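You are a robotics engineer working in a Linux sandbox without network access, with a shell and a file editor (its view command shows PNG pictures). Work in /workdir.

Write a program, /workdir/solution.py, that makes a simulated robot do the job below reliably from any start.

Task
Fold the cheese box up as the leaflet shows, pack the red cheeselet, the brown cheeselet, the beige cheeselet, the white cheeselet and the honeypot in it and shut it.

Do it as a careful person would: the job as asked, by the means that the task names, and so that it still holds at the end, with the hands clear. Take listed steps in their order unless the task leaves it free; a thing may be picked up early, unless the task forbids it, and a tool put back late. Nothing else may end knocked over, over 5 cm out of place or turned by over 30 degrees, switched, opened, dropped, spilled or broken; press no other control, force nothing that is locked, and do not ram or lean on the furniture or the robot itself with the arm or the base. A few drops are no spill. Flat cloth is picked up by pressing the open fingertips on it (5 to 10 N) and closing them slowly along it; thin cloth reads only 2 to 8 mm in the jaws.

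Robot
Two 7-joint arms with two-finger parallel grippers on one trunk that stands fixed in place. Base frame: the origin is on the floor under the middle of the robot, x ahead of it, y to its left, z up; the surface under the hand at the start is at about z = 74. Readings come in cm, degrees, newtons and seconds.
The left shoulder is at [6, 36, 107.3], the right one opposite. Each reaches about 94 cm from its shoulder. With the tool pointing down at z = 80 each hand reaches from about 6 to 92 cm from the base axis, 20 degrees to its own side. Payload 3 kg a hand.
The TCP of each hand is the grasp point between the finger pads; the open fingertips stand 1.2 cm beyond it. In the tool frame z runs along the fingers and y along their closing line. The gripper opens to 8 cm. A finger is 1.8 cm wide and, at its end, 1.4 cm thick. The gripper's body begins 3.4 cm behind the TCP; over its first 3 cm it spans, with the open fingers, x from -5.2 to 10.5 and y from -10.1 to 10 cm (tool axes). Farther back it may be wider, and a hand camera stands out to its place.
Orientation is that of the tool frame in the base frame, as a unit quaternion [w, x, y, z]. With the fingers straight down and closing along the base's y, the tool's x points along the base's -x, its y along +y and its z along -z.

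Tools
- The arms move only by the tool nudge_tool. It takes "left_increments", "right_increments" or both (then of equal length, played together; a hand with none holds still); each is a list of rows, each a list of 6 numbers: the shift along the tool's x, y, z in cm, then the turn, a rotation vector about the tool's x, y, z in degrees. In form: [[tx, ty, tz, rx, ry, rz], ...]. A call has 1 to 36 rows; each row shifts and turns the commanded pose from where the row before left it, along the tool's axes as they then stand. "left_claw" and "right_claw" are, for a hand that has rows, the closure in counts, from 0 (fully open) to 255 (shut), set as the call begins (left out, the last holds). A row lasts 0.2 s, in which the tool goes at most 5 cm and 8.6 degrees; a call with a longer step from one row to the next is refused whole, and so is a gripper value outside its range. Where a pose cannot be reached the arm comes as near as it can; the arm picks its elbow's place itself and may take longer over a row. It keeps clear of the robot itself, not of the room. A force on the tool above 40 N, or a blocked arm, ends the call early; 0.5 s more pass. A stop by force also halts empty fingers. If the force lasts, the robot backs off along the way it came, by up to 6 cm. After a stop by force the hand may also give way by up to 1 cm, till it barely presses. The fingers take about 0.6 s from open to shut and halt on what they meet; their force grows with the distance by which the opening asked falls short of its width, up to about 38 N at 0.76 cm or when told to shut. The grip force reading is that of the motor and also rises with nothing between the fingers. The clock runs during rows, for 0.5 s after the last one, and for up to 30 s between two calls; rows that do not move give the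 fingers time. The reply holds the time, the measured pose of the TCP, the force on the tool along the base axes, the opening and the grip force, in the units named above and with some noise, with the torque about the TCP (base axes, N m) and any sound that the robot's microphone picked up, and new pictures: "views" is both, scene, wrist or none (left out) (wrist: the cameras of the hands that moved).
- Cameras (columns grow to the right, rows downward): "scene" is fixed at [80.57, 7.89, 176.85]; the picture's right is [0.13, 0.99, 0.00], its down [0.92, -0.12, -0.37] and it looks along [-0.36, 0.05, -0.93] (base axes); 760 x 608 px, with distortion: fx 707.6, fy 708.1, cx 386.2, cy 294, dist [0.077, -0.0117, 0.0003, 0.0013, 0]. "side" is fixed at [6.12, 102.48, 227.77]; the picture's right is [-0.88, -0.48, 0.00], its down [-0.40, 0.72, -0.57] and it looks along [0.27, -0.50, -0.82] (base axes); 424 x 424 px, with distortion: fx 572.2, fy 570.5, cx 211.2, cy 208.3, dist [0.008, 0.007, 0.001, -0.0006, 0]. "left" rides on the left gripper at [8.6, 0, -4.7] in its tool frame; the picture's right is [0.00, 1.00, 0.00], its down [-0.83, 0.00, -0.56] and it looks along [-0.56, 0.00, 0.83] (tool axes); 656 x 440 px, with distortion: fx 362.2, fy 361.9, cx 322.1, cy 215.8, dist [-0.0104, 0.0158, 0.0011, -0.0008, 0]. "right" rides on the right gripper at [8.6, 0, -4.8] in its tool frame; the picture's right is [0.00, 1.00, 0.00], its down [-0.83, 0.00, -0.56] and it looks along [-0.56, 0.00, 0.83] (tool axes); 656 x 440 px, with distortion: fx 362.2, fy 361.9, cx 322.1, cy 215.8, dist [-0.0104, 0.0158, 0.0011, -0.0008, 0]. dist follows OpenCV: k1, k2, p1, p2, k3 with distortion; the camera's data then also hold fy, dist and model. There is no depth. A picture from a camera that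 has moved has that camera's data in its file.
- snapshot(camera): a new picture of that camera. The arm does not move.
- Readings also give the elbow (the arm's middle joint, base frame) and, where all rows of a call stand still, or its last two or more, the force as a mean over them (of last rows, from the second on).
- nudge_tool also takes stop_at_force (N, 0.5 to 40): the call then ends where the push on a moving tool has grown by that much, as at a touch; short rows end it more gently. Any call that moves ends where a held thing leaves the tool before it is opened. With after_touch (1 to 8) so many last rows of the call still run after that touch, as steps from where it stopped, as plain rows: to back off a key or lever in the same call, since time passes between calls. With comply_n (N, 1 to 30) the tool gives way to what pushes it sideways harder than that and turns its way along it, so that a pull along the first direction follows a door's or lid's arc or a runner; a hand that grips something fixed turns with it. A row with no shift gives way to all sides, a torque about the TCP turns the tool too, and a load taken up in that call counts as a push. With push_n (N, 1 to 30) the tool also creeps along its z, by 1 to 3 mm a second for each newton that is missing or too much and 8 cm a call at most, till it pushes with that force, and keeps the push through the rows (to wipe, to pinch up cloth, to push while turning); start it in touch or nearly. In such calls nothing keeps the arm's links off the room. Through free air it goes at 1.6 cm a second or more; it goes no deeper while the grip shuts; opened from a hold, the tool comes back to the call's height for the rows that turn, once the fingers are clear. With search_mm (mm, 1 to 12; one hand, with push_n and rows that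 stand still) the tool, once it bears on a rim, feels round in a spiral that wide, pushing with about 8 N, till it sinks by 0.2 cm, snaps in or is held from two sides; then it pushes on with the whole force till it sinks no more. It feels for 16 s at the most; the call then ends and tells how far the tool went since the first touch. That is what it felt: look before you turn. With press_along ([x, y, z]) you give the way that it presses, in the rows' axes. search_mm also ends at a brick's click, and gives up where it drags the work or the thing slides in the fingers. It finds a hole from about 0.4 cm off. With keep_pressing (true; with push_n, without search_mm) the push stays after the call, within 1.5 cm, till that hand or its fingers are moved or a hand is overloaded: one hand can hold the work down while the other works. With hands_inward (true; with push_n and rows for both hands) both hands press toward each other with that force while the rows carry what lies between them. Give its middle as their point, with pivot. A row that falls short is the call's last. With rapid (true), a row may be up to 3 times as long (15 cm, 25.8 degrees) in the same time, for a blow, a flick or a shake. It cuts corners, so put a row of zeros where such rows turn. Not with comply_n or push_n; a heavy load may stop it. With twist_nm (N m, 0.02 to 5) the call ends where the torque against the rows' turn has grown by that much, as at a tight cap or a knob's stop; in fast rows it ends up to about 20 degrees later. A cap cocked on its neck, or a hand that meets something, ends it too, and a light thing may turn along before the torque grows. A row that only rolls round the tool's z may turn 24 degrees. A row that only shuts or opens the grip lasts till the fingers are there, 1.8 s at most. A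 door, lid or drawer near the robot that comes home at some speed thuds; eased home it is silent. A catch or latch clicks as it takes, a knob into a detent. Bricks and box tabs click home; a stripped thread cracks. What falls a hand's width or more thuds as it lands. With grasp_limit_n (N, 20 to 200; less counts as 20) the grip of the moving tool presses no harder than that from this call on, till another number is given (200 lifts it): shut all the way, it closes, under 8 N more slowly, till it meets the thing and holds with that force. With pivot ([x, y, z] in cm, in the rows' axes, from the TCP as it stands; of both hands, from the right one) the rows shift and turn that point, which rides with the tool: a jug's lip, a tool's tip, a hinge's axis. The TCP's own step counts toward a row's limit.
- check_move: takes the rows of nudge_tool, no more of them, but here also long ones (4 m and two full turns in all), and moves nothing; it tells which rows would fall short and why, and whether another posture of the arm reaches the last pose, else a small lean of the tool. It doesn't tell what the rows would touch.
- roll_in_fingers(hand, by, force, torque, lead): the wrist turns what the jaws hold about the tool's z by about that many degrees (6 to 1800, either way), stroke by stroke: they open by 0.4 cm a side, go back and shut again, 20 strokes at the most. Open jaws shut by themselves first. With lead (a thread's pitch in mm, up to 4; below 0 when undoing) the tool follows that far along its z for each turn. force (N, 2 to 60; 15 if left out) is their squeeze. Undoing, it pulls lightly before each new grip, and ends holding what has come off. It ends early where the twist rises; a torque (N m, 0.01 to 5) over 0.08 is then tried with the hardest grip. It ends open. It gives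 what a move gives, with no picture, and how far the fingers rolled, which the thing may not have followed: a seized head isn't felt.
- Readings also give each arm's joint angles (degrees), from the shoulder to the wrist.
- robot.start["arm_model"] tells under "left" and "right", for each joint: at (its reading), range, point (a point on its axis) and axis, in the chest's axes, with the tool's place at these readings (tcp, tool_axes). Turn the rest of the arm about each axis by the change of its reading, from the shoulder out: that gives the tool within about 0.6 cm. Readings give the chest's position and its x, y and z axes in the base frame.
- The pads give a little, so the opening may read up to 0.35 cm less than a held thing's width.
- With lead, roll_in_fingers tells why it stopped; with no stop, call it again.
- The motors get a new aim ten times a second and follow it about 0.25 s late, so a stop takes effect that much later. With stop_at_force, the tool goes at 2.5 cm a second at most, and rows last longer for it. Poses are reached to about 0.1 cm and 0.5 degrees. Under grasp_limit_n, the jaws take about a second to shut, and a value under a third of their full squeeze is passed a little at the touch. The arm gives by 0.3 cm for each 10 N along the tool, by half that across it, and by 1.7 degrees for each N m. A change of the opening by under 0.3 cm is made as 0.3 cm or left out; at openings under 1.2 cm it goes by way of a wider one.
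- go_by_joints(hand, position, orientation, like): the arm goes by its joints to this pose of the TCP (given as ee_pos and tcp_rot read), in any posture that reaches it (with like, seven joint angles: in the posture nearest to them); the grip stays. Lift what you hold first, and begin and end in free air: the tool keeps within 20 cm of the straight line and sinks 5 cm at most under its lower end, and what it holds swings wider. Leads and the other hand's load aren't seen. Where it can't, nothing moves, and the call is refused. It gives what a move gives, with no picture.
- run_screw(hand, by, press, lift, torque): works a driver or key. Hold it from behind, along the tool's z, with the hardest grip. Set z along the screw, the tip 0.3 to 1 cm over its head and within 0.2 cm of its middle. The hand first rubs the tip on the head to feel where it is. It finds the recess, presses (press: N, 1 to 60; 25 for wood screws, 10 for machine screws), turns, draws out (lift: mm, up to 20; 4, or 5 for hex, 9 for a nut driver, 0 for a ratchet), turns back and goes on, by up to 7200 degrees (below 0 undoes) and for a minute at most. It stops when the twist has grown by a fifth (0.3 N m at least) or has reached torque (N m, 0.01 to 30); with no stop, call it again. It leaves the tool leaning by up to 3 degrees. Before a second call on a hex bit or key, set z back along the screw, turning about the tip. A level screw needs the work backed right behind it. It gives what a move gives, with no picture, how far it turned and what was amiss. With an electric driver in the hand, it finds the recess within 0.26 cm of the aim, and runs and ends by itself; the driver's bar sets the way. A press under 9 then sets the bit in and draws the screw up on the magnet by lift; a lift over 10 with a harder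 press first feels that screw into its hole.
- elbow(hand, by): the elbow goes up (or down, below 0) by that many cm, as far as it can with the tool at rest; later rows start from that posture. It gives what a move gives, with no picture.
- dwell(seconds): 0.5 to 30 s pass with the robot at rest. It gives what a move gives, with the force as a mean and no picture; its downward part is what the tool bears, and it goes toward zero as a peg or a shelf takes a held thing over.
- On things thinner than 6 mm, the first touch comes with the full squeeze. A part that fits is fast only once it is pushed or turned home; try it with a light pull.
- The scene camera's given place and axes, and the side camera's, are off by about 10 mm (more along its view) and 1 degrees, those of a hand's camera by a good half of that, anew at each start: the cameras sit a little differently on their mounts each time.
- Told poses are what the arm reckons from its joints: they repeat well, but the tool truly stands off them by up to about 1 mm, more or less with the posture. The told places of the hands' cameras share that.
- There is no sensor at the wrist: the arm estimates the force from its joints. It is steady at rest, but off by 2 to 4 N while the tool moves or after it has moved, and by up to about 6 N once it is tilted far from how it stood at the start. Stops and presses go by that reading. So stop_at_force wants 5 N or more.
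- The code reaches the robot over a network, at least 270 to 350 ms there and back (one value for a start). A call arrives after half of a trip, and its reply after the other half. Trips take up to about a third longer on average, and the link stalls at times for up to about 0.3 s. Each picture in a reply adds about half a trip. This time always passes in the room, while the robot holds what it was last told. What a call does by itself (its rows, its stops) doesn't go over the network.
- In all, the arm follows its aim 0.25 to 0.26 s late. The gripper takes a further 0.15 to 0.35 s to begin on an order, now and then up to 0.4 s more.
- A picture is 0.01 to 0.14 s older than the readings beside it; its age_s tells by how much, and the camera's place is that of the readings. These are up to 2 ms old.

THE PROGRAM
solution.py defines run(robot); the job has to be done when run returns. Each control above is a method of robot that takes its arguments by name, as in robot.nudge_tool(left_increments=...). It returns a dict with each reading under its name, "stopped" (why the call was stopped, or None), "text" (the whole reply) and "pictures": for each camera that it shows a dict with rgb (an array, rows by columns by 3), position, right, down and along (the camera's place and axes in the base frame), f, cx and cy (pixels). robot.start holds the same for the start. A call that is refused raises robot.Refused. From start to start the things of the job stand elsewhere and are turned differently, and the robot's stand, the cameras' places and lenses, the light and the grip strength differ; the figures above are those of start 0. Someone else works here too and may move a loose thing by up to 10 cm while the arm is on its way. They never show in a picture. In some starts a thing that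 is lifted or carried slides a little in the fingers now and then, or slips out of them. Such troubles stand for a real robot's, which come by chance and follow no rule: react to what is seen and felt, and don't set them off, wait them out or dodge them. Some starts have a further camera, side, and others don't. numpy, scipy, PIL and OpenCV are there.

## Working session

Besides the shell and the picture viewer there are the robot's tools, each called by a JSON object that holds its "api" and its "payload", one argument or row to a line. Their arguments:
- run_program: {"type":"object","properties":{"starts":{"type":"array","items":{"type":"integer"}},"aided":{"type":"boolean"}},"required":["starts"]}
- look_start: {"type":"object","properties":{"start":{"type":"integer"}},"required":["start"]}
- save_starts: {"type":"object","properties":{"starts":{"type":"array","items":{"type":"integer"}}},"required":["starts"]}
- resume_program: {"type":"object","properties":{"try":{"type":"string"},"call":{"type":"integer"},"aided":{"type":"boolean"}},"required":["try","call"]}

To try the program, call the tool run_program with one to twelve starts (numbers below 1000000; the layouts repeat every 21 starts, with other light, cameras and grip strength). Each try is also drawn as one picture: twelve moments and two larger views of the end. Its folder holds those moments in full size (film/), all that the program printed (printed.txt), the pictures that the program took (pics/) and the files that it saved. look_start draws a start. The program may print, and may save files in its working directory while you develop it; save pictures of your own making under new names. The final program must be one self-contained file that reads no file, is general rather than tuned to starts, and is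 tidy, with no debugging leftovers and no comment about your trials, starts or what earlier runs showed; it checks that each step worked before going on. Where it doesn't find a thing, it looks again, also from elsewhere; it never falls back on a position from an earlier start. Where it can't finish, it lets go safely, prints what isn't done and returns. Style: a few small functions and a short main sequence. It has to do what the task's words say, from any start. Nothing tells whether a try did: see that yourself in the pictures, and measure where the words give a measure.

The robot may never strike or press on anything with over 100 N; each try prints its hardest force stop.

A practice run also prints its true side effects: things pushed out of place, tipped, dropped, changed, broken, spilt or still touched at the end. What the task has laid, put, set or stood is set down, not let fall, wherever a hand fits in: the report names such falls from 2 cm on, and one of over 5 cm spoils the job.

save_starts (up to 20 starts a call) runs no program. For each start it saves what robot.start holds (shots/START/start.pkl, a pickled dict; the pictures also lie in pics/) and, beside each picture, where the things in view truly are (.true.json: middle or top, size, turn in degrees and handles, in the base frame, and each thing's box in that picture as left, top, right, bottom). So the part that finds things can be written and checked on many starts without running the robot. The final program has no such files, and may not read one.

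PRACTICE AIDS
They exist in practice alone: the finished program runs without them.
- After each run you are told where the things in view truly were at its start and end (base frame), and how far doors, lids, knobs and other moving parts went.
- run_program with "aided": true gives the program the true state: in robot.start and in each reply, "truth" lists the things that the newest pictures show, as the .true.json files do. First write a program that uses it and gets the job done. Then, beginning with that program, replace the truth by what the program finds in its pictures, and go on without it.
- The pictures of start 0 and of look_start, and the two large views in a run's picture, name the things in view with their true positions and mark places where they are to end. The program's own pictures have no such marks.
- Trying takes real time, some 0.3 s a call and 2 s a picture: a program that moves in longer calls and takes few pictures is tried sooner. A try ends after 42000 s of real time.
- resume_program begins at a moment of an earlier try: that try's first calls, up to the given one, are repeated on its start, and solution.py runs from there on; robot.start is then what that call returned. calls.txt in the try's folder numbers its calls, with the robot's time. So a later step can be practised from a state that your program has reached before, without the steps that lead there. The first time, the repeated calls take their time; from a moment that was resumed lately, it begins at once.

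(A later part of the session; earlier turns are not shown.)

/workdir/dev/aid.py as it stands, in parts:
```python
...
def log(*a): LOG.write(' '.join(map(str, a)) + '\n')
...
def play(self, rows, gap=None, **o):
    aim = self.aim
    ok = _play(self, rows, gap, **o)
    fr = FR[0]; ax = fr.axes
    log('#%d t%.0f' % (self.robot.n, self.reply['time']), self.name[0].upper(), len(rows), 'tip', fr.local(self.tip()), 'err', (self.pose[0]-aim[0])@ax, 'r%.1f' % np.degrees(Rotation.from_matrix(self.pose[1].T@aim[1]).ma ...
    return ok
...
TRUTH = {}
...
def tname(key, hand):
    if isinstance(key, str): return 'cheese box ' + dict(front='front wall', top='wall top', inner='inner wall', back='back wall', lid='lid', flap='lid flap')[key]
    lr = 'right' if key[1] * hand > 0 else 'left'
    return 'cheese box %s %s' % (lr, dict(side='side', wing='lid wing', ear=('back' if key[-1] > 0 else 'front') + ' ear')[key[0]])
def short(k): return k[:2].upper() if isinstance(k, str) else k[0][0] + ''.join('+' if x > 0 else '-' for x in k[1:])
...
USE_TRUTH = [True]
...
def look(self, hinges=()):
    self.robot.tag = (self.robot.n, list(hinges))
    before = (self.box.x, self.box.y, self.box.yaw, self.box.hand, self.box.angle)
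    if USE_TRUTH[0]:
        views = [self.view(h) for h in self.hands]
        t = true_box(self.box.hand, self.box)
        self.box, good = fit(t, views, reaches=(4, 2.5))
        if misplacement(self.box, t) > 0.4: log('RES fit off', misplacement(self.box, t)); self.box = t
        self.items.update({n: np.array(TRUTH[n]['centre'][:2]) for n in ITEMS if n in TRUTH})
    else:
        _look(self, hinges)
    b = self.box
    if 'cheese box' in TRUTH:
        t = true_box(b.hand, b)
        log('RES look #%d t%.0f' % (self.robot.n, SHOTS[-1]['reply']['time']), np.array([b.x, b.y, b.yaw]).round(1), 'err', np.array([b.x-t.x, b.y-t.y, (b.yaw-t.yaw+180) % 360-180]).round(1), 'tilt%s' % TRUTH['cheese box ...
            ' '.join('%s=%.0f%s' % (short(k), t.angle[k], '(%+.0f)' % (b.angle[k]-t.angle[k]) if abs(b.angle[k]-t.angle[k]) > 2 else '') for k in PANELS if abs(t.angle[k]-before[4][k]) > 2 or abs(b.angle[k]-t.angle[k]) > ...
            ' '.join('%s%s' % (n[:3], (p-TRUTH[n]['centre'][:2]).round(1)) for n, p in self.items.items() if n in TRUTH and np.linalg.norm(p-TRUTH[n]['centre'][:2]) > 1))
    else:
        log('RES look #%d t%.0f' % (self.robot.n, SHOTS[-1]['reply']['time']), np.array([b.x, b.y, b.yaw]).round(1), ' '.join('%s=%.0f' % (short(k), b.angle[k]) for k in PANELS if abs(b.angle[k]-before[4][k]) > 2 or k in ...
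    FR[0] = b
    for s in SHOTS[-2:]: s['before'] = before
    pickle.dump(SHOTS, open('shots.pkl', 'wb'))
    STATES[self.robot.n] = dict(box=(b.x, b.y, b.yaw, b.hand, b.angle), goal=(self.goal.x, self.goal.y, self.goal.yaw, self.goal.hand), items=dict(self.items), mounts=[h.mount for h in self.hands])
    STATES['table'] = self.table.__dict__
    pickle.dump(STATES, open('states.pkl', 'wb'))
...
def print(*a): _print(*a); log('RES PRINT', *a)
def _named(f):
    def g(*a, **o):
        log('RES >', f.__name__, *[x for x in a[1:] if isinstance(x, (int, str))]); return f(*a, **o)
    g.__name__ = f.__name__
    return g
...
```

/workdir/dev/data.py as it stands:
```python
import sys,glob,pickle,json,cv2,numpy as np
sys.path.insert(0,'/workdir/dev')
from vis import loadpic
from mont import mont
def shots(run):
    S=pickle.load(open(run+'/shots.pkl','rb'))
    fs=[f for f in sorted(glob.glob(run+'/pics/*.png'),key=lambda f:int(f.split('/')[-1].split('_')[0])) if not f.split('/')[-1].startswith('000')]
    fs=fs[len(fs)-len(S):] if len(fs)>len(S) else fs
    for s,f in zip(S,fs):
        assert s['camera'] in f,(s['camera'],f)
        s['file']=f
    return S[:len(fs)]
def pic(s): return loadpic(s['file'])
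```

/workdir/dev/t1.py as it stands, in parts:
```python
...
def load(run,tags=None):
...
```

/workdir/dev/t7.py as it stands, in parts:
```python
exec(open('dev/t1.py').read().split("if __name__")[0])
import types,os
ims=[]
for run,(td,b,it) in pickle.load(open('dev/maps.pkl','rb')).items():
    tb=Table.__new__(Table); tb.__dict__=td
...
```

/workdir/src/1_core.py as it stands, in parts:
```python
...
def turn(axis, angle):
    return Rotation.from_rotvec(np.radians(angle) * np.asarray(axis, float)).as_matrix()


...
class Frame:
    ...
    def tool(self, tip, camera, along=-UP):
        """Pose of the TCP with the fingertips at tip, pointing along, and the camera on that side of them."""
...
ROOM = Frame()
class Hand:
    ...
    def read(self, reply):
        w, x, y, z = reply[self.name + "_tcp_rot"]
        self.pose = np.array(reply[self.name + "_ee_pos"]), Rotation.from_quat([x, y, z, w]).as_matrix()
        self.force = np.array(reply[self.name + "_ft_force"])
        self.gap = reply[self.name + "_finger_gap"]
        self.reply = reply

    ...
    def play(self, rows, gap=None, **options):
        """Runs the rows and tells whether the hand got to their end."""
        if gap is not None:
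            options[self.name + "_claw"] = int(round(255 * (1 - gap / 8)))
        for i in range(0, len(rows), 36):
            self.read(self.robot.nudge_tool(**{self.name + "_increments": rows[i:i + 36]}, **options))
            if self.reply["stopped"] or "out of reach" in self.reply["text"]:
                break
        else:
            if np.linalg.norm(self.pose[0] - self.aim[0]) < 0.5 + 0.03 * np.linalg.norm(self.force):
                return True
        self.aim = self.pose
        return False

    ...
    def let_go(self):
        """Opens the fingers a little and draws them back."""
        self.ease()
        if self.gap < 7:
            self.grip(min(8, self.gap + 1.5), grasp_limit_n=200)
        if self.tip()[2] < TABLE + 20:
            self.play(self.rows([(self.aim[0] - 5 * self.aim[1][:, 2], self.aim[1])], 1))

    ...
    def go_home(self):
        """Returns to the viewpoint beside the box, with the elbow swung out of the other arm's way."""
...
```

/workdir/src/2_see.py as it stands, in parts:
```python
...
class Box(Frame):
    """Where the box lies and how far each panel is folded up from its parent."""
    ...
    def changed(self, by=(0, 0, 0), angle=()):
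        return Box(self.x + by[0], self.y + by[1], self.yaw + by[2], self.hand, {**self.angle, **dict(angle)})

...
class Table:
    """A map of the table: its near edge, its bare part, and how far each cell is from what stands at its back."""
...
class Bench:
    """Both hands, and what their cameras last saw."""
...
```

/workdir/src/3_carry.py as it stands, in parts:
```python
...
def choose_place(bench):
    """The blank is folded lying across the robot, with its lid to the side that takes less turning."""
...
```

{"api": "run_program", "payload": {
  "starts": [15,17],
  "aided": true
}}

```text
start 15: the program ran to its end; ended at 60 s after 30 calls; force stops 0; side effects: none; picture: runs/070_start15/film.png
truly, at the start (base frame, cm): cheese box middle [51.5, 5.8, 74.1], turned 3.0 degrees; red cheeselet middle [44.6, 47.6, 75.2], turned 106.0 degrees; cheese box inside top [51.5, 6.0, 74.3], turned 3.0 degrees; brown cheeselet middle [63.6, 48.2, 75.2], turned 24.0 degrees; beige cheeselet middle [75.3, 31.6, 75.2], turned 150.0 degrees; white cheeselet middle [60.9, -23.9, 75.2], turned -144.0 degrees; honeypot middle [79.2, -22.6, 75.5], turned 165.0 degrees; cheese box wall top middle [52.1, -8.6, 74.1], turned to -0.0 degrees (shut 90.0, open 0.0); cheese box front wall middle [52.0, -5.8, 74.1], turned to -0.0 degrees (shut 90.0, open 0.0); cheese box inner wall middle [52.2, -11.3, 74.1], turned to 0.0 degrees (shut 90.0, open 0.0); cheese box left front ear middle [40.9, -6.4, 74.1], turned to -0.0 degrees (shut 90.0, open 0.0); cheese box left lid wing middle [40.4, 28.4, 74.1], turned to 0.0 degrees (shut 90.0, open 0.0); cheese box left side middle [40.4, 5.3, 74.1], turned to 0.0 degrees (shut 90.0, open 0.0); cheese box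 right front ear middle [63.1, -5.4, 74.1], turned to -0.0 degrees (shut 90.0, open 0.0); cheese box lid middle [50.5, 28.5, 74.1], turned to 0.0 degrees (shut 90.0, open 0.0); cheese box lid flap middle [50.0, 39.1, 74.1], turned to 0.0 degrees (shut 90.0, open 0.0)
truly, at the end (base frame, cm): cheese box middle [51.5, 5.8, 74.1], turned 3.0 degrees; red cheeselet middle [44.6, 47.6, 75.2], turned 106.0 degrees; cheese box inside top [51.5, 6.0, 74.3], turned 3.0 degrees; brown cheeselet middle [63.6, 48.2, 75.2], turned 24.0 degrees; beige cheeselet middle [75.3, 31.6, 75.2], turned 150.0 degrees; white cheeselet middle [60.9, -36.8, 75.2], turned -144.0 degrees; honeypot middle [79.2, -22.6, 75.5], turned 165.0 degrees; cheese box lid middle [50.5, 28.5, 74.1], turned to 0.0 degrees (shut 90.0, open 0.0); cheese box lid flap middle [50.0, 39.1, 74.1], turned to 0.0 degrees (shut 90.0, open 0.0); cheese box right lid wing middle [60.6, 29.3, 74.1], turned to 0.0 degrees (shut 90.0, open 0.0); cheese box left lid wing middle [40.4, 28.4, 74.1], turned to 0.0 degrees (shut 90.0, open 0.0); cheese box back wall middle [51.0, 17.4, 74.1], turned to -0.0 degrees (shut 90.0, open 0.0); cheese box right back ear middle [62.1, 17.9, 74.1], turned to 0.0 degrees (shut 90.0, open 0.0); cheese box left back ear middle [39.9, 16.9, 74.1], turned to 0.0 degrees (shut 90.0, open 0.0); cheese box inner wall middle [52.2, -11.3, 74.1], turned to 0.0 degrees (shut 90.0, open 0.0); cheese box wall top middle [52.1, -8.6, 74.1], turned to -0.0 degrees (shut 90.0, open 0.0)
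truly, parts that move: cheese box wall top turns from 90 (shut) to 0 (open) degrees: -0 at the start, -0 to -0 on the way, -0 at the end; cheese box front wall turns from 90 (shut) to 0 (open) degrees: -0 at the start, -0 to -0 on the way, -0 at the end; cheese box inner wall turns from 90 (shut) to 0 (open) degrees: 0 at the start, 0 to 0 on the way, 0 at the end; cheese box left front ear turns from 90 (shut) to 0 (open) degrees: -0 at the start, -0 to -0 on the way, -0 at the end; cheese box left lid wing turns from 90 (shut) to 0 (open) degrees: 0 at the start, 0 to 0 on the way, 0 at the end; cheese box left side turns from 90 (shut) to 0 (open) degrees: 0 at the start, 0 to 0 on the way, 0 at the end; cheese box right front ear turns from 90 (shut) to 0 (open) degrees: -0 at the start, -0 to -0 on the way, -0 at the end; cheese box lid turns from 90 (shut) to 0 (open) degrees: 0 at the start, 0 to 0 on the way, 0 at the end

start 17: the program ran to its end; ended at 60 s after 30 calls; force stops 0; side effects: none; picture: runs/070_start17/film.png
truly, at the start (base frame, cm): cheese box middle [66.1, 8.7, 74.1], turned 164.0 degrees; red cheeselet middle [69.1, 39.4, 75.2], turned 130.0 degrees; cheese box inside top [66.1, 8.6, 74.3], turned 164.0 degrees; brown cheeselet middle [39.3, 17.0, 75.2], turned 43.0 degrees; beige cheeselet middle [52.5, 44.9, 75.2], turned 40.0 degrees; white cheeselet middle [55.8, -32.1, 75.2], turned -60.0 degrees; honeypot middle [89.9, -31.0, 75.5], turned 77.0 degrees; cheese box right front ear middle [58.6, 23.0, 74.1], turned to -0.0 degrees (shut 90.0, open 0.0); cheese box lid flap middle [57.1, -23.4, 74.1], turned to 0.0 degrees (shut 90.0, open 0.0); cheese box left lid wing middle [69.7, -16.2, 74.1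], turned to 0.0 degrees (shut 90.0, open 0.0); cheese box lid middle [60.0, -13.2, 74.1], turned to 0.0 degrees (shut 90.0, open 0.0); cheese box right side middle [55.4, 11.7, 74.1], turned to 0.0 degrees (shut 90.0, open 0.0); cheese box wall top middle [70.0, 22.6, 74.1], turned to -0.0 degrees (shut 90.0, open 0.0); cheese box front wall middle [69.2, 19.9, 74.1], turned to -0.0 degrees (shut 90.0, open 0.0); cheese box inner wall middle [70.7, 25.3, 74.1], turned to 0.0 degrees (shut 90.0, open 0.0); cheese box right lid wing middle [50.2, -10.8, 74.1], turned to 0.0 degrees (shut 90.0, open 0.0)
truly, at the end (base frame, cm): cheese box middle [66.1, 8.7, 74.1], turned 164.0 degrees; red cheeselet middle [69.1, 39.4, 75.2], turned 130.0 degrees; cheese box inside top [66.1, 8.6, 74.3], turned 164.0 degrees; brown cheeselet middle [44.0, 37.0, 75.2], turned 43.0 degrees; beige cheeselet middle [52.5, 44.9, 75.2], turned 40.0 degrees; white cheeselet middle [55.8, -32.1, 75.2], turned -60.0 degrees; honeypot middle [89.9, -31.0, 75.5], turned 77.0 degrees; cheese box lid flap middle [57.1, -23.4, 74.1], turned to 0.0 degrees (shut 90.0, open 0.0); cheese box right front ear middle [58.6, 23.0, 74.1], turned to -0.0 degrees (shut 90.0, open 0.0); cheese box inner wall middle [70.7, 25.3, 74.1], turned to 0.0 degrees (shut 90.0, open 0.0); cheese box wall top middle [70.0, 22.6, 74.1], turned to -0.0 degrees (shut 90.0, open 0.0); cheese box lid middle [60.0, -13.2, 74.1], turned to 0.0 degrees (shut 90.0, open 0.0); cheese box right side middle [55.4, 11.7, 74.1], turned to 0.0 degrees (shut 90.0, open 0.0); cheese box front wall middle [69.2, 19.9, 74.1], turned to -0.0 degrees (shut 90.0, open 0.0); cheese box right lid wing middle [50.2, -10.8, 74.1], turned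 to 0.0 degrees (shut 90.0, open 0.0); cheese box left lid wing middle [69.7, -16.2, 74.1], turned to 0.0 degrees (shut 90.0, open 0.0)
truly, parts that move: cheese box right front ear turns from 90 (shut) to 0 (open) degrees: -0 at the start, -0 to -0 on the way, -0 at the end; cheese box lid flap turns from 90 (shut) to 0 (open) degrees: 0 at the start, 0 to 0 on the way, 0 at the end; cheese box left lid wing turns from 90 (shut) to 0 (open) degrees: 0 at the start, 0 to 0 on the way, 0 at the end; cheese box lid turns from 90 (shut) to 0 (open) degrees: 0 at the start, 0 to 0 on the way, 0 at the end; cheese box right side turns from 90 (shut) to 0 (open) degrees: 0 at the start, 0 to 0 on the way, 0 at the end; cheese box wall top turns from 90 (shut) to 0 (open) degrees: -0 at the start, -0 to -0 on the way, -0 at the end; cheese box front wall turns from 90 (shut) to 0 (open) degrees: -0 at the start, -0 to -0 on the way, -0 at the end; cheese box inner wall turns from 90 (shut) to 0 (open) degrees: 0 at the start, 0 to 0 on the way, 0 at the end
```

```bash
cd /workdir && dev/r 070
```

```text
== 070_start15
> set_aside white cheeselet
CRASH File "solution.py", line 975, in lay_out
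CRASH ensure(bench, "push the blank to its place", lambda: misplacement(bench.box, bench.goal) < 1.4, push_into_place, tries=25)
CRASH File "solution.py", line 955, in ensure
CRASH bench.look(hinges)
CRASH File "solution.py", line 1113, in look
CRASH log('RES look #%d t%.0f' % (self.robot.n, SHOTS[-1]['reply']['time']), np.array([b.x, b.y, b.yaw]).round(1), 'err', np.array([b.x-t.x, b.y-t.y, (b.yaw-t.yaw
CRASH KeyError: 'time'
END call 30
== 070_start17
> set_aside brown cheeselet
CRASH File "solution.py", line 975, in lay_out
CRASH ensure(bench, "push the blank to its place", lambda: misplacement(bench.box, bench.goal) < 1.4, push_into_place, tries=25)
CRASH File "solution.py", line 955, in ensure
CRASH bench.look(hinges)
CRASH File "solution.py", line 1113, in look
CRASH log('RES look #%d t%.0f' % (self.robot.n, SHOTS[-1]['reply']['time']), np.array([b.x, b.y, b.yaw]).round(1), 'err', np.array([b.x-t.x, b.y-t.y, (b.yaw-t.yaw
CRASH KeyError: 'time'
END call 30
```

```bash
cd /workdir && sed -i "s/SHOTS\[-1\]\['reply'\]\['time'\]/max(h.reply['time'] for h in self.hands)/" dev/aid.py && dev/build truth && cat > dev/mock.py <<'E'
# dry run of the motion code against a purely kinematic robot: finds Python errors and refused rows
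exec(open('dev/t1.py').read().split("class H")[0]+open('src/4_fold.py').read()+open('src/5_main.py').read())
class R:
    class Refused(Exception): pass
    def __init__(s): s.p={n:ROOM.tool([52,33*k,30],k*V) for n,k in(('left',1),('right',-1))}; s.gap=dict(left=8,right=8); s.n=s.t=0; s.thick=1; s.start=s.rep()
    def rep(s,stop=None):
        r=dict(stopped=stop,text='heard: click',time=s.t); s.n+=1
        for n,(p,a) in s.p.items():
            x,y,z,w=Rotation.from_matrix(a).as_quat(); r.update({n+'_ee_pos':p,n+'_tcp_rot':[w,x,y,z],n+'_ft_force':[0,0,0],n+'_finger_gap':s.gap[n]})
        return r
    def nudge_tool(s,**o):
        for n in s.p:
            rows=o.get(n+'_increments')
            if rows is None: continue
            assert 0<len(rows)<=36
            if n+'_claw' in o: s.gap[n]=max(8-o[n+'_claw']*8/255,s.thick); assert 0<=o[n+'_claw']<=255
            p,a=s.p[n]
            for r in rows:
                assert np.linalg.norm(r[:3])<5 and np.linalg.norm(r[3:])<8.6,r
                p=p+a@r[:3]; a=a@turn(r[3:],1); s.t+=0.2
            s.p[n]=p,a
        return s.rep('touch' if sys._getframe(2).f_code.co_name=='feel' and s.thick<2 else None)
    def dwell(s,seconds): s.t+=seconds; return s.rep()
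    def go_by_joints(s,**o): return s.rep()
td,b,it=list(pickle.load(open('dev/maps.pkl','rb')).values())[5]
for yaw in (0,180):
    r=R(); B=Bench(r); B.table=Table.__new__(Table); B.table.__dict__=td; B.box=Box(50,0,yaw); B.items=dict(it); choose_place(B)
    B.view=lambda h:None; find_items=lambda *a,**o:(dict(B.items),)
    for f,a,ang in [(start_side,(-1,),{('side',-1):20}),(start_side,(1,),{('side',1):20}),(raise_side,(1,),{}),(turn_ear,(1,1),{}),(start_front,(),{'front':26}),(roll_front,(),{}),(start_wing,(1,),{('wing',1):22}),(raise_wing,(1,),{}),(raise_back,(),{'back':34}),(bend_flap,(),{'flap':51}),(shut_lid,(),{}),(press_lid,(),{}),(pack,('red cheeselet',),{}),(pack,('white cheeselet',),{})]:
        r.thick=5.1 if f is pack else 1
        f(B,*a); B.go_home(); B.box=B.box.changed(angle=ang)
    B.let_go(); print(r.n,r.t)
E
python3 dev/mock.py
```

```text
259 475.1999999999838
259 473.5999999999839
```

{"api": "run_program", "payload": {
  "starts": [15,17],
  "aided": true
}}

```text
start 15: the program ran to its end; ended at 262 s after 105 calls; force stops 0; side effects: none; picture: runs/071_start15/film.png
truly, at the start (base frame, cm): cheese box middle [51.5, 5.8, 74.1], turned 3.0 degrees; red cheeselet middle [44.6, 47.6, 75.2], turned 106.0 degrees; cheese box inside top [51.5, 6.0, 74.3], turned 3.0 degrees; brown cheeselet middle [63.6, 48.2, 75.2], turned 24.0 degrees; beige cheeselet middle [75.3, 31.6, 75.2], turned 150.0 degrees; white cheeselet middle [60.9, -23.9, 75.2], turned -144.0 degrees; honeypot middle [79.2, -22.6, 75.5], turned 165.0 degrees; cheese box wall top middle [52.1, -8.6, 74.1], turned to -0.0 degrees (shut 90.0, open 0.0); cheese box front wall middle [52.0, -5.8, 74.1], turned to -0.0 degrees (shut 90.0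, open 0.0); cheese box inner wall middle [52.2, -11.3, 74.1], turned to 0.0 degrees (shut 90.0, open 0.0); cheese box left front ear middle [40.9, -6.4, 74.1], turned to -0.0 degrees (shut 90.0, open 0.0); cheese box left lid wing middle [40.4, 28.4, 74.1], turned to 0.0 degrees (shut 90.0, open 0.0); cheese box left side middle [40.4, 5.3, 74.1], turned to 0.0 degrees (shut 90.0, open 0.0); cheese box right front ear middle [63.1, -5.4, 74.1], turned to -0.0 degrees (shut 90.0, open 0.0); cheese box lid middle [50.5, 28.5, 74.1], turned to 0.0 degrees (shut 90.0, open 0.0); cheese box lid flap middle [50.0, 39.1, 74.1], turned to 0.0 degrees (shut 90.0, open 0.0)
truly, at the end (base frame, cm): cheese box middle [50.7, -3.9, 74.1], turned 2.0 degrees; red cheeselet middle [44.6, 47.6, 75.2], turned 106.0 degrees; cheese box inside top [50.7, -3.8, 74.3], turned 2.0 degrees; brown cheeselet middle [63.6, 48.2, 75.2], turned 24.0 degrees; beige cheeselet middle [75.3, 31.6, 75.2], turned 150.0 degrees; white cheeselet middle [60.9, -36.9, 75.2], turned -144.0 degrees; honeypot middle [79.2, -22.6, 75.5], turned 165.0 degrees; cheese box lid flap middle [49.5, 29.4, 75.7], turned to -0.0 degrees (shut 90.0, open 0.0); cheese box inner wall middle [51.3, -21.1, 74.3], turned to -0.0 degrees (shut 90.0, open 0.0); cheese box lid middle [49.9, 18.7, 75.1], turned to -1.2 degrees (shut 90.0, open 0.0); cheese box right lid wing middle [60.0, 19.4, 75.1], turned to 0.0 degrees (shut 90.0, open 0.0); cheese box wall top middle [51.2, -18.3, 74.2], turned to -0.0 degrees (shut 90.0, open 0.0); cheese box left lid wing middle [39.8, 18.7, 75.2], turned to 1.4 degrees (shut 90.0, open 0.0); cheese box front wall middle [51.1, -15.6, 74.2], turned to 0.9 degrees (shut 90.0, open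 0.0); cheese box left front ear middle [40.2, -16.1, 75.0], turned to 0.4 degrees (shut 90.0, open 0.0); cheese box right front ear middle [62.2, -15.3, 74.2], turned to 0.0 degrees (shut 90.0, open 0.0)
truly, parts that move: cheese box wall top turns from 90 (shut) to 0 (open) degrees: -0 at the start, -0 to -0 on the way, -0 at the end; cheese box front wall turns from 90 (shut) to 0 (open) degrees: -0 at the start, -0 to 2.1 on the way, 0.9 at the end; cheese box inner wall turns from 90 (shut) to 0 (open) degrees: 0 at the start, 0 to 0 on the way, -0 at the end; cheese box left front ear turns from 90 (shut) to 0 (open) degrees: -0 at the start, -0 to 0.4 on the way, 0.4 at the end; cheese box left lid wing turns from 90 (shut) to 0 (open) degrees: 0 at the start, 0 to 1.4 on the way, 1.4 at the end; cheese box left side turns from 90 (shut) to 0 (open) degrees: 0 at the start, 0 to 50.6 on the way, 19.5 at the end; cheese box right front ear turns from 90 (shut) to 0 (open) degrees: -0 at the start, -0 to -0 on the way, 0 at the end; cheese box lid turns from 90 (shut) to 0 (open) degrees: 0 at the start, -1.6 to 0 on the way, -1.2 at the end
To fold the panel ('side', -1): the fingers did not get down beside the card.
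Stopped: could not fold the panel ('side', -1). Not done: fold the tray, fold the lid, pack the box, shut the box.

start 17: the program ran to its end; ended at 360 s after 148 calls; force stops 0; side effects: none; picture: runs/071_start17/film.png
truly, at the start (base frame, cm): cheese box middle [66.1, 8.7, 74.1], turned 164.0 degrees; red cheeselet middle [69.1, 39.4, 75.2], turned 130.0 degrees; cheese box inside top [66.1, 8.6, 74.3], turned 164.0 degrees; brown cheeselet middle [39.3, 17.0, 75.2], turned 43.0 degrees; beige cheeselet middle [52.5, 44.9, 75.2], turned 40.0 degrees; white cheeselet middle [55.8, -32.1, 75.2], turned -60.0 degrees; honeypot middle [89.9, -31.0, 75.5], turned 77.0 degrees; cheese box right front ear middle [58.6, 23.0, 74.1], turned to -0.0 degrees (shut 90.0, open 0.0); cheese box lid flap middle [57.1, -23.4, 74.1], turned to 0.0 degrees (shut 90.0, open 0.0); cheese box left lid wing middle [69.7, -16.2, 74.1], turned to 0.0 degrees (shut 90.0, open 0.0); cheese box lid middle [60.0, -13.2, 74.1], turned to 0.0 degrees (shut 90.0, open 0.0); cheese box right side middle [55.4, 11.7, 74.1], turned to 0.0 degrees (shut 90.0, open 0.0); cheese box wall top middle [70.0, 22.6, 74.1], turned to -0.0 degrees (shut 90.0, open 0.0); cheese box front wall middle [69.2, 19.9, 74.1], turned to -0.0 degrees (shut 90.0, open 0.0); cheese box inner wall middle [70.7, 25.3, 74.1], turned to 0.0 degrees (shut 90.0, open 0.0); cheese box right lid wing middle [50.2, -10.8, 74.1], turned to 0.0 degrees (shut 90.0, open 0.0)
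truly, at the end (base frame, cm): cheese box middle [51.6, 4.1, 74.1], turned 179.0 degrees; red cheeselet middle [69.1, 39.4, 75.2], turned 130.0 degrees; cheese box inside top [51.5, 3.9, 74.3], turned 179.0 degrees; brown cheeselet middle [43.9, 36.9, 75.2], turned 43.0 degrees; beige cheeselet middle [52.5, 44.9, 75.2], turned 40.0 degrees; white cheeselet middle [56.0, -40.5, 75.2], turned -61.0 degrees; honeypot middle [89.9, -31.0, 75.5], turned 77.0 degrees; cheese box lid flap middle [50.9, -29.2, 75.9], turned to -0.0 degrees (shut 90.0, open 0.0); cheese box inner wall middle [51.9, 21.3, 74.3], turned to -0.0 degrees (shut 90.0, open 0.0); cheese box lid middle [51.1, -18.6, 75.2], turned to -1.5 degrees (shut 90.0, open 0.0); cheese box wall top middle [51.8, 18.5, 74.2], turned to -0.0 degrees (shut 90.0, open 0.0); cheese box left lid wing middle [61.2, -19.1, 75.2], turned to -0.0 degrees (shut 90.0, open 0.0); cheese box right lid wing middle [41.0, -18.7, 75.2], turned to 1.4 degrees (shut 90.0, open 0.0); cheese box front wall middle [51.8, 15.7, 74.2], turned to 1.0 degrees (shut 90.0, open 0.0); cheese box right front ear middle [40.8, 16.1, 75.0], turned to 0.2 degrees (shut 90.0, open 0.0); cheese box left front ear middle [62.9, 15.6, 74.2], turned to -0.0 degrees (shut 90.0, open 0.0)
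truly, parts that move: cheese box right front ear turns from 90 (shut) to 0 (open) degrees: -0 at the start, -0 to 0.2 on the way, 0.2 at the end; cheese box lid flap turns from 90 (shut) to 0 (open) degrees: 0 at the start, 0 to 0 on the way, -0 at the end; cheese box left lid wing turns from 90 (shut) to 0 (open) degrees: 0 at the start, 0 to 0 on the way, -0 at the end; cheese box lid turns from 90 (shut) to 0 (open) degrees: 0 at the start, -1.8 to 0 on the way, -1.5 at the end; cheese box right side turns from 90 (shut) to 0 (open) degrees: 0 at the start, 0 to 51.3 on the way, 19.7 at the end; cheese box wall top turns from 90 (shut) to 0 (open) degrees: -0 at the start, -0 to -0 on the way, -0 at the end; cheese box front wall turns from 90 (shut) to 0 (open) degrees: -0 at the start, -0 to 2.1 on the way, 1 at the end; cheese box inner wall turns from 90 (shut) to 0 (open) degrees: 0 at the start, 0 to 0 on the way, -0 at the end
Stopped: could not fold the panel ('side', -1). Not done: fold the tray, fold the lid, pack the box, shut the box.
```

```bash
cd /workdir && dev/r 071
```

```text
== 071_start15
> set_aside white cheeselet |  #30 t58 [51.4 5.9 2.5] err [-0.1 0.1 -0.5] 
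> push_blank |  #40 t78 [51.1 -3.9 0.9] err [-0.1 0.1 -0.1] 
> start_side -1 |  #63 t148 [50.7 -3.9 0.9] err [-0.1 0.1 -0.1] s-=0 
> start_side -1 |  #86 t217 [50.7 -4. 0.7] err [-0.1 0.1 -0.3] s-=0 
> start_side -1
PRINT To fold the panel ('side', -1): the fingers did not get down beside the card. |  #105 t260 [50.6 -3.9 1.8] err [-0.1 0. -0.2] s-=0 
PRINT Stopped: could not fold the panel ('side', -1). Not done: fold the tray, fold the lid, pack the box, shut the box.
END call 105
== 071_start17
> set_aside brown cheeselet |  #30 t59 [66.1 8.6 164.4] err [0. -0.1 0.4] 
> set_aside white cheeselet |  #48 t86 [66.1 8.6 164.4] err [0. -0.1 0.4] 
> push_blank |  #59 t114 [55.8 7.9 -167.1] err [0. -0.1 -0.1] 
> push_blank |  #69 t135 [52.3 7.3 -180. ] err [-0. -0.1 0. ] 
> push_blank |  #79 t153 [52.2 3.8 178.9] err [0.1 -0.1 -0.1] 
> start_side -1 |  #102 t222 [51.8 3.9 178.6] err [-0.1 -0.1 -0.4] s-=0 
> start_side -1 |  #125 t290 [51.6 4. 178.7] err [-0.1 -0.1 -0.3] s-=0 
> start_side -1 |  #148 t358 [51.6 4. 179. ] err [-0. -0.1 -0. ] s-=0 
PRINT Stopped: could not fold the panel ('side', -1). Not done: fold the tray, fold the lid, pack the box, shut the box.
END call 148
```

```bash
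cd /workdir && python3 - <<'E'
import pickle
S=pickle.load(open('runs/071_start15/shots.pkl','rb'))
for s in S[-6:]: print(s['n'],s['camera'],len(s['truth']),[t['name'].replace('cheese box','') for t in s['truth']])
E
ls runs/071_start15/pics | tail -4; dev/mm 2 1 $(ls runs/071_start15/pics/*.png | tail -2)
```

```text
62 left 16 ['', 'red cheeselet', ' inside', 'brown cheeselet', 'beige cheeselet', 'white cheeselet', 'honeypot', ' lid flap', ' inner wall', ' lid', ' wall top', ' right lid wing', ' left lid wing', ' front wall', ' left front ear', ' right front ear']
63 right 16 ['', 'red cheeselet', ' inside', 'brown cheeselet', 'beige cheeselet', 'white cheeselet', 'honeypot', ' lid flap', ' inner wall', ' lid', ' wall top', ' right lid wing', ' left lid wing', ' front wall', ' left front ear', ' right front ear']
85 left 16 ['', 'red cheeselet', ' inside', 'brown cheeselet', 'beige cheeselet', 'white cheeselet', 'honeypot', ' lid flap', ' inner wall', ' lid', ' wall top', ' right lid wing', ' left lid wing', ' front wall', ' left front ear', ' right front ear']
86 right 16 ['', 'red cheeselet', ' inside', 'brown cheeselet', 'beige cheeselet', 'white cheeselet', 'honeypot', ' lid flap', ' inner wall', ' lid', ' wall top', ' right lid wing', ' left lid wing', ' front wall', ' left front ear', ' right front ear']
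104 left 16 ['', 'red cheeselet', ' inside', 'brown cheeselet', 'beige cheeselet', 'white cheeselet', 'honeypot', ' lid flap', ' inner wall', ' lid', ' right lid wing', ' wall top', ' left lid wing', ' front wall', ' left front ear', ' right front ear']
105 right 16 ['', 'red cheeselet', ' inside', 'brown cheeselet', 'beige cheeselet', 'white cheeselet', 'honeypot', ' lid flap', ' inner wall', ' lid', ' right lid wing', ' wall top', ' left lid wing', ' front wall', ' left front ear', ' right front ear']
133_left.json
133_left.png
134_right.json
134_right.png
```

View /workdir/dev/v.png

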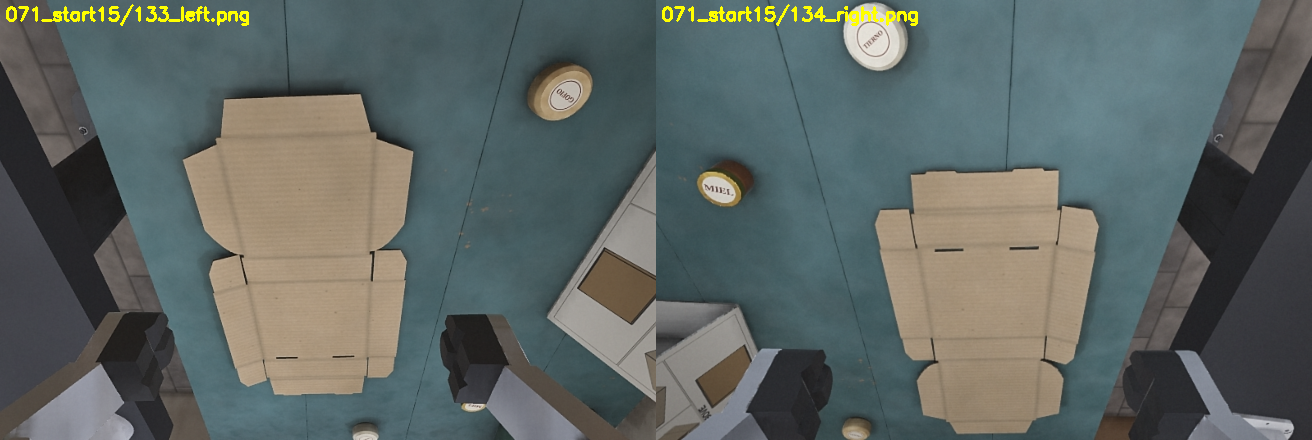

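```bash
cd /workdir && python3 - <<'E'
p='dev/aid.py'; s=open(p).read()
s=s.replace("""    if USE_TRUTH[0]:
        views""","""    for n in [n for n in TRUTH if n.startswith('cheese box ')]: del TRUTH[n]
    if USE_TRUTH[0]:
        views""")
s=s.replace("""if isinstance(x, (int, str))]); return f(*a, **o)
""","""if isinstance(x, (int, str))]); f(*a, **o)
        if USE_TRUTH[0] and f.__name__ in EXPECT: a[0].box = a[0].box.changed(angle=EXPECT[f.__name__](*a[1:]))
""")
s=s.replace("def _named(f):","""EXPECT = dict(start_side=lambda s: {('side', s): 19.5}, raise_side=lambda s: {('side', s): 81}, turn_ear=lambda s, e, g=140, *a: {('ear', s, e): 75 if g == 140 else 97},
              start_front=lambda: {'front': 26}, roll_front=lambda: {'front': 90, 'top': 87, 'inner': 92, ('side', 1): 89, ('side', -1): 89, ('ear', 1, -1): 90, ('ear', -1, -1): 90},
              start_wing=lambda s: {('wing', s): 22}, raise_wing=lambda s: {('wing', s): 88}, raise_back=lambda: {'back': 34}, bend_flap=lambda: {'flap': 51},
              shut_lid=lambda: dict(back=88, lid=87, flap=90), press_lid=lambda: dict(back=90, lid=90))
def _named(f):""")
s=s.replace("""'%s=%.0f%s' % (short(k), t.angle[k],""","""'%s%s%.0f%s' % (short(k), '=' if k != 'base' and tname(k, b.hand) in TRUTH else '~', t.angle[k],""")
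open(p,'w').write(s)
E
dev/build truth 071_start17 79; ls runs/071_start17; sed -n 78,81p runs/071_start17/calls.txt | cut -c1-150
```

```text
calls.txt
film
film.png
log.txt
pics
printed.txt
shots.pkl
solution.py
states.pkl
78 153.6 s snapshot
79 154.1 s snapshot
80 158.1 s nudge_tool
81 160.8 s nudge_tool
```

{"api": "resume_program", "payload": {
  "try": "071_start17",
  "call": 79,
  "aided": true
}}

```text
start 17: the program ran to its end; ended at 814 s after 251 calls; force stops 1, the hardest at 40 N; side effects: none; picture: runs/072_start17/film.png
truly, at the start (base frame, cm): cheese box middle [66.1, 8.7, 74.1], turned 164.0 degrees; red cheeselet middle [69.1, 39.4, 75.2], turned 130.0 degrees; cheese box inside top [66.1, 8.6, 74.3], turned 164.0 degrees; brown cheeselet middle [39.3, 17.0, 75.2], turned 43.0 degrees; beige cheeselet middle [52.5, 44.9, 75.2], turned 40.0 degrees; white cheeselet middle [55.8, -32.1, 75.2], turned -60.0 degrees; honeypot middle [89.9, -31.0, 75.5], turned 77.0 degrees; cheese box right front ear middle [58.6, 23.0, 74.1], turned to -0.0 degrees (shut 90.0, open 0.0); cheese box lid flap middle [57.1, -23.4, 74.1], turned to 0.0 degrees (shut 90.0, open 0.0); cheese box left lid wing middle [69.7, -16.2, 74.1], turned to 0.0 degrees (shut 90.0, open 0.0); cheese box lid middle [60.0, -13.2, 74.1], turned to 0.0 degrees (shut 90.0, open 0.0); cheese box right side middle [55.4, 11.7, 74.1], turned to 0.0 degrees (shut 90.0, open 0.0); cheese box wall top middle [70.0, 22.6, 74.1], turned to -0.0 degrees (shut 90.0, open 0.0); cheese box front wall middle [69.2, 19.9, 74.1], turned to -0.0 degrees (shut 90.0, open 0.0); cheese box inner wall middle [70.7, 25.3, 74.1], turned to 0.0 degrees (shut 90.0, open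 0.0); cheese box right lid wing middle [50.2, -10.8, 74.1], turned to 0.0 degrees (shut 90.0, open 0.0)
truly, at the end (base frame, cm): cheese box middle [53.7, 3.7, 74.2], turned 176.0 degrees; red cheeselet middle [69.1, 39.4, 75.2], turned 130.0 degrees; cheese box inside top [53.7, 3.5, 74.3], turned 176.0 degrees; brown cheeselet middle [43.9, 36.9, 75.2], turned 43.0 degrees; beige cheeselet middle [52.5, 44.9, 75.2], turned 40.0 degrees; white cheeselet middle [56.0, -40.5, 75.2], turned -61.0 degrees; honeypot middle [89.9, -31.0, 75.5], turned 77.0 degrees; cheese box inner wall middle [54.4, 14.6, 81.1], turned to 30.8 degrees (shut 90.0, open 0.0); cheese box lid flap middle [51.6, -29.6, 74.2], turned to 0.4 degrees (shut 90.0, open 0.0); cheese box wall top middle [54.5, 15.6, 78.6], turned to 27.9 degrees (shut 90.0, open 0.0); cheese box lid middle [52.3, -19.0, 74.1], turned to 0.0 degrees (shut 90.0, open 0.0); cheese box right front ear middle [47.9, 13.5, 77.2], turned to 78.8 degrees (shut 90.0, open 0.0); cheese box front wall middle [54.4, 14.2, 76.2], turned to 56.5 degrees (shut 90.0, open 0.0); cheese box left lid wing middle [62.3, -20.0, 74.2], turned to 1.3 degrees (shut 90.0, open 0.0); cheese box right lid wing middle [42.1, -18.7, 74.2], turned to 1.3 degrees (shut 90.0, open 0.0); cheese box left front ear middle [60.7, 12.6, 77.2], turned to 78.8 degrees (shut 90.0, open 0.0)
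truly, parts that move: cheese box right front ear turns from 90 (shut) to 0 (open) degrees: -0 at the start, -0 to 139.1 on the way, 78.8 at the end; cheese box lid flap turns from 90 (shut) to 0 (open) degrees: 0 at the start, 0 to 0.4 on the way, 0.4 at the end; cheese box left lid wing turns from 90 (shut) to 0 (open) degrees: 0 at the start, 0 to 1.4 on the way, 1.3 at the end; cheese box lid turns from 90 (shut) to 0 (open) degrees: 0 at the start, -1.9 to 0 on the way, 0 at the end; cheese box right side turns from 90 (shut) to 0 (open) degrees: 0 at the start, 0 to 131.9 on the way, 76.1 at the end; cheese box wall top turns from 90 (shut) to 0 (open) degrees: -0 at the start, -0.1 to 51.7 on the way, 27.9 at the end; cheese box front wall turns from 90 (shut) to 0 (open) degrees: -0 at the start, -0.1 to 100.8 on the way, 56.5 at the end; cheese box inner wall turns from 90 (shut) to 0 (open) degrees: 0 at the start, 0 to 57.7 on the way, 30.8 at the end
To latch the front wall: the left hand fell short (stopped in row 7 (left hand): the force on the tool changed by as much as was asked; the commanded pose now lies on the row's line, as far along as the tool got).
To latch the front wall: the left hand fell short (stopped in row 10 (left hand): the force on the tool changed by as much as was asked; the commanded pose now lies on the row's line, as far along as the tool got).
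To latch the front wall: the left hand fell short (stopped in row 6 (left hand): the force on the tool changed by as much as was asked; the commanded pose now lies on the row's line, as far along as the tool got).
Stopped: could not latch the front wall. Not done: fold the tray, fold the lid, pack the box, shut the box.
```

```bash
cd /workdir && dev/r 072
```

```text
== 072_start17
> start_side -1
#94 t205 L 13 tip [-11.92 -3.33 0.26] err [-0.01 -0.05 -2.39] r0.7 F [1.1 0.3 0.8] g7.99/0 oF [-0.6 0.5 -0.1] STOP stopped in row 2 (left hand): the force on the tool pas
20 
> start_side 1 |  #125 t285 [52.1 3.6 178.1] err [-0. -0.1 0.1] s+
20 
> raise_side 1 |  #143 t350 [51.7 3.8 177.2] err [0.1 0.1 0.2] s+
81 
> raise_side -1 |  #161 t415 [52.4 3.8 178.8] err [0.1 0.1 -0.2] s-
81 
> turn_ear -1 1 |  #178 t456 [53.8 3.6 176.2] err [0.1 -0.1 0.2] e-+
75 
> turn_ear 1 1 |  #195 t498 [53.8 3.6 176.3] err [0.1 -0.1 0.3] e++
75 
> turn_ear 1 -1 |  #212 t537 [53.7 3.6 176.5] err [0.1 -0.1 -0.5] e+-=75 
> turn_ear -1 -1 |  #229 t575 [53.6 3.6 176.7] err [0. -0.1 -0.3] e--=72 
> start_front |  #251 t626 [53.7 3.6 176.5] err [0. -0.1 0.5] FR=18 
> roll_front
CLEARANCE 0.8 left [-0. -7.93 6.55]
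CLEARANCE 0.8 left [-0. -7.93 6.05]
CLEARANCE 0.8 left [-0. -7.93 6.55]
CLEARANCE 0.8 left [-0. -7.93 6.05]
CLEARANCE 0.8 left [-0. -7.93 6.55]
CLEARANCE 0.8 left [-0. -7.93 6.05]
CLEARANCE 0.8 left [-0. -7.93 6.55]
CLEARANCE 0.8 left [-0. -8.03 2.85]
PRINT To latch the front wall: the left hand fell short (stopped in row 7 (left hand): the force on the tool changed by as much as was asked; the commanded pose now lies 
CLEARANCE 1.4 left [0.04 -8.08 12.09]
CLEARANCE 0.8 right [-0.1 13.19 7.52]
CLEARANCE 1.1 left [0.04 -8.08 25.25] |  #278 t691 [53.7 3.6 176.5] err [0. -0.1 0.5] FR=56 TO=28 IN=13 e--=80 e+-=80 
> roll_front
CLEARANCE 1.0 left [-0. -7.93 6.55]
CLEARANCE 1.0 left [-0. -7.93 6.05]
CLEARANCE 1.0 left [-0. -7.93 6.55]
CLEARANCE 1.0 left [-0. -7.93 6.05]
CLEARANCE 1.0 left [-0. -7.93 6.55]
CLEARANCE 1.0 left [-0. -7.93 6.05]
CLEARANCE 1.0 left [-0. -7.93 6.55]
CLEARANCE 1.0 left [-0. -8.03 2.85]
PRINT To latch the front wall: the left hand fell short (stopped in row 10 (left hand): the force on the tool changed by as much as was asked; the commanded pose now lies
CLEARANCE 1.0 left [0.02 -7.93 11.34]
CLEARANCE 1.2 right [-0.31 13.37 7.41]
CLEARANCE 1.1 left [0.02 -7.93 25.25] |  #304 t752 [53.7 3.6 176.4] err [0. -0.1 0.4] FR=56 TO=28 IN=31 
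> roll_front
CLEARANCE 1.0 left [0. -7.93 6.55]
CLEARANCE 1.0 left [0. -7.93 6.05]
CLEARANCE 1.0 left [0. -7.93 6.55]
CLEARANCE 1.0 left [0. -7.93 6.05]
CLEARANCE 1.0 left [0. -7.93 6.55]
CLEARANCE 1.0 left [0. -7.93 6.05]
CLEARANCE 1.0 left [0. -7.93 6.55]
CLEARANCE 1.0 left [0. -8.03 2.85]
PRINT To latch the front wall: the left hand fell short (stopped in row 6 (left hand): the force on the tool changed by as much as was asked; the commanded pose now lies 
CLEARANCE 1.2 left [-0.04 -7.77 12.12]
CLEARANCE 0.9 right [-0.12 13.31 7.42]
CLEARANCE 0.8 left [-0.04 -7.77 25.25] |  #330 t813 [53.8 3.5 176.3] err [0.1 -0.2 0.3] FR=56 TO=28 IN=31 
PRINT Stopped: could not latch the front wall. Not done: fold the tray, fold the lid, pack the box, shut the box.
END call 330
```

```bash
cd /workdir && sed -i "s/tr '\\\\n' '~' | sed -E 's\/~look\/ | \/g' | tr '~' '\\\\n'/tr '\\\\n' '@' | sed -E 's\/@look\/ | \/g' | tr '@' '\\\\n'/; s/| sed -E 's\/^RES/| grep -v CLEARANCE | sed -E 's\/^RES/" dev/r; cat > dev/l <<'E'
#!/bin/bash
# dev/l run first last [width]: the moves between two calls
awk -v a=$2 -v b=$3 '/^#/{n=substr($1,2)+0; if(n>=a&&n<=b)print}' /workdir/runs/$1*/log.txt | sed -E 's/  +/ /g; s/\[ /[/g; s/ \]/]/g; s/ q \[[^]]*\]//; s/STOP stopped in row ([0-9]+)[^:]*: the force on the tool changed.*/TOUCH\1/; s/STOP stopped in row ([0-9]+)[^:]*: the force on the tool pas.*/LIMIT\1/; s/ tip//' | cut -c1-${4:-130}
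E
chmod +x dev/l; dev/l 072 80 97; dev/l 072 252 272; grep -n "#9[34] " runs/072*/log.txt | tail -1 | cut -c150-400
```

```text
#80 t158 L 13 [-11.95 -3.35 1.38] err [-0.05 -0.14 -0.12] r0.4 F [0.9 1.2 0.] g7.99/0 oF [-1.6 0.7 -0.7] 
#81 t161 L 14 [-11.92 -3.3 0.28] err [-0.01 -0.09 0.78] r0.3 F [0.4 -0.3 2.2] g7.99/0 oF [-1. 0.6 -1.6] TOUCH10
#82 t163 L 4 [-11.9 -3.28 0.25] err [0.01 0.01 -0.03] r0.3 F [-2.4 -0.4 15.4] g7.97/0 oF [-1. 0.5 -1.4] 
#83 t164 L 4 [-11.9 -3.28 0.25] err [0.06 0.02 -0.03] r0.3 F [-1.6 -0.1 12.8] g7.97/0 oF [-1. 0.5 -1.5] 
#84 t166 L 4 [-11.9 -3.28 0.25] err [0.09 0.02 -0.03] r0.3 F [0.3 0.7 12.2] g7.97/0 oF [-1.2 0.4 -1.5] 
#85 t171 R 20 [15.56 6.99 0.61] err [-0.02 -0.01 0.01] r0.3 F [-0.2 0.1 -0.5] g0.00/19 oF [-0.2 -1.7 15.4] 
#86 t173 R 8 [15.49 6.95 -0.01] err [-0.08 -0.05 0.49] r0.3 F [-0.5 1.3 1.] g0.00/20 oF [0.6 -1.6 12.6] TOUCH7
#87 t174 R 1 [15.5 6.97 0.12] err [0.01 0.02 0.03] r0.0 F [-0.3 1. 0.] g0.00/19 oF [0.2 -1.8 12.9] 
#88 t177 R 11 [14.79 7.07 0.11] err [0.89 0.12 0.02] r0.3 F [-0.4 0. -0.2] g0.00/19 oF [0.1 0.8 12.5] TOUCH8
#89 t178 R 2 [14.75 7. 0.13] err [0.25 -0.08 0.12] r0.3 F [5.7 0.6 1.9] g0.00/20 oF [-1.9 0.1 12.9] 
#90 t184 R 25 [5.46 6.99 18.08] err [0.27 -0.09 0.17] r0.4 F [6. 0.1 3.4] g0.00/20 oF [-3. -1. 14.1] 
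#92 t203 R 11 [12.53 6.95 10.33] err [-0.03 -0.13 -0.05] r0.1 F [-1.4 0. -0.4] g0.00/20 oF [-0.8 -0.3 13.6] 
#93 t204 R 3 [13.71 6.96 10.93] err [-0.05 -0.12 -0.05] r0.1 F [-1.3 -0.3 -0.4] g0.00/20 oF [-0.7 -0.3 13.2] 
#94 t205 L 13 [-11.92 -3.33 0.26] err [-0.01 -0.05 -2.39] r0.7 F [1.1 0.3 0.8] g7.99/0 oF [-0.6 0.5 -0.1] LIMIT2
#95 t207 L 6 [-11.9 -3.3 23.97] err [0.01 0.03 -0.03] r0.2 F [2.7 -0.2 -1.1] g7.99/0 oF [-0.8 0.6 -0.9] 
#96 t211 L 12 [-0.71 -29.19 30.03] err [-0. -0.03 0.03] r0.3 F [4.2 -0.9 -0.6] g7.99/0 oF [-0.9 -0.1 -0.6] 
#252 t631 R 14 [-0.03 13.08 1.55] err [-0.03 -0.12 0.05] r0.1 F [-1.7 -0.5 1.1] g7.99/0 oF [1.4 -0.3 0.9] 
#253 t634 R 14 [0.02 13.07 0.28] err [0.02 -0.13 0.78] r0.1 F [-1.1 0.3 1.7] g7.99/0 oF [0.7 -0.8 0.8] TOUCH12
#254 t636 R 4 [0.02 13.06 0.27] err [-0. -0.01 -0.01] r0.0 F [-4.3 3.1 13.9] g7.99/0 oF [0.8 -1. 0.9] 
#255 t637 R 4 [0.02 13.06 0.27] err [0.09 -0.07 -0.01] r0.2 F [-1.8 1. 15.2] g7.99/0 oF [0.9 -1.1 0.9] 
#256 t639 R 4 [0.02 13.06 0.27] err [0.12 -0.09 -0.01] r0.2 F [1.6 0.2 12.] g7.99/0 oF [0.7 -0.9 0.9] 
#257 t643 L 16 [0. -23.81 1.27] err [0. 0.05 0.1] r0.2 F [2.2 -1.1 -0.5] g3.35/0 oF [-0.1 1.8 16.4] 
#259 t652 L 39 [0.05 -7.76 6.] err [0.04 0.15 0.7] r0.7 F [-3.2 -2.8 15.7] g3.30/0 oF [1.8 0.9 13.6] 
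#260 t654 L 4 [0.06 -7.69 5.81] err [0.06 0.21 1.01] r1.2 F [-5.8 -4.1 23.1] g3.28/0 oF [2. 0.9 13.3] 
#261 t657 L 8 [0.04 -7.86 6.] err [0.04 0.05 0.7] r0.6 F [-2.3 -4.1 15.6] g3.28/0 oF [1.8 0.8 13.3] 
#262 t658 L 4 [0.05 -7.79 5.79] err [0.05 0.12 0.99] r0.9 F [-4.7 -6.1 22.4] g3.25/0 oF [2.2 0.9 13.3] 
#263 t662 L 14 [0.05 -7.86 6.06] err [0.05 0.05 0.76] r0.7 F [-1.9 -3.9 17.7] g3.26/0 oF [1.7 1. 13.6] 
#264 t664 L 4 [0.05 -7.84 5.83] err [0.05 0.07 1.03] r0.9 F [-4.2 -5. 24.4] g3.25/0 oF [2. 1.1 13.4] 
#265 t666 L 8 [0.02 -7.97 5.93] err [0.02 -0.05 0.63] r0.4 F [-2. -3.1 12.2] g3.28/0 oF [1.8 0.5 13.3] 
#266 t668 L 21 [0.06 -8. 5.84] err [0.06 0.01 4.24] r0.7 F [1.2 -5.6 6.1] g3.25/0 oF [-1.1 1.1 15.5] TOUCH7
#267 t670 L 1 [0.06 -8.16 6.05] err [-0.01 -0.15 0.21] r0.2 F [2.4 -1.2 2.5] g4.63/0 oF [-1.4 1.5 15.1] 
#268 t672 L 5 [0.02 -7.86 10.61] err [-0.02 0.22 -0.23] r0.7 F [1.7 -0.6 0.] g4.70/0 oF [-1.6 1.6 14.] 
#269 t674 R 2 [-0.08 13.19 1.27] err [-0.1 0.13 -0.5] r0.0 F [-0.3 0. -1.9] g7.99/0 oF [1.6 -0.9 -0.4] 
#270 t676 R 6 [-0.15 13.16 6.18] err [-0.05 -0.03 -0.09] r0.0 F [-0.3 0.5 -1.9] g7.99/0 oF [2. -0.7 -0.2] 
#271 t677 L 3 [0.01 -7.65 23.69] err [-0.03 0.42 -0.31] r0.7 F [2.2 -0. -1.5] g4.70/0 oF [-1.2 0.3 0.2] 
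#272 t680 L 12 [-3.49 -28.82 30.04] err [0.01 0.44 0.04] r0.9 F [0.6 0.6 1.8] g7.99/0 oF [-0.9 0.1 -0.6] 
STOP stopped in row 2 (left hand): the force on the tool passed its limit at 40 N (the readings are from after the  
```

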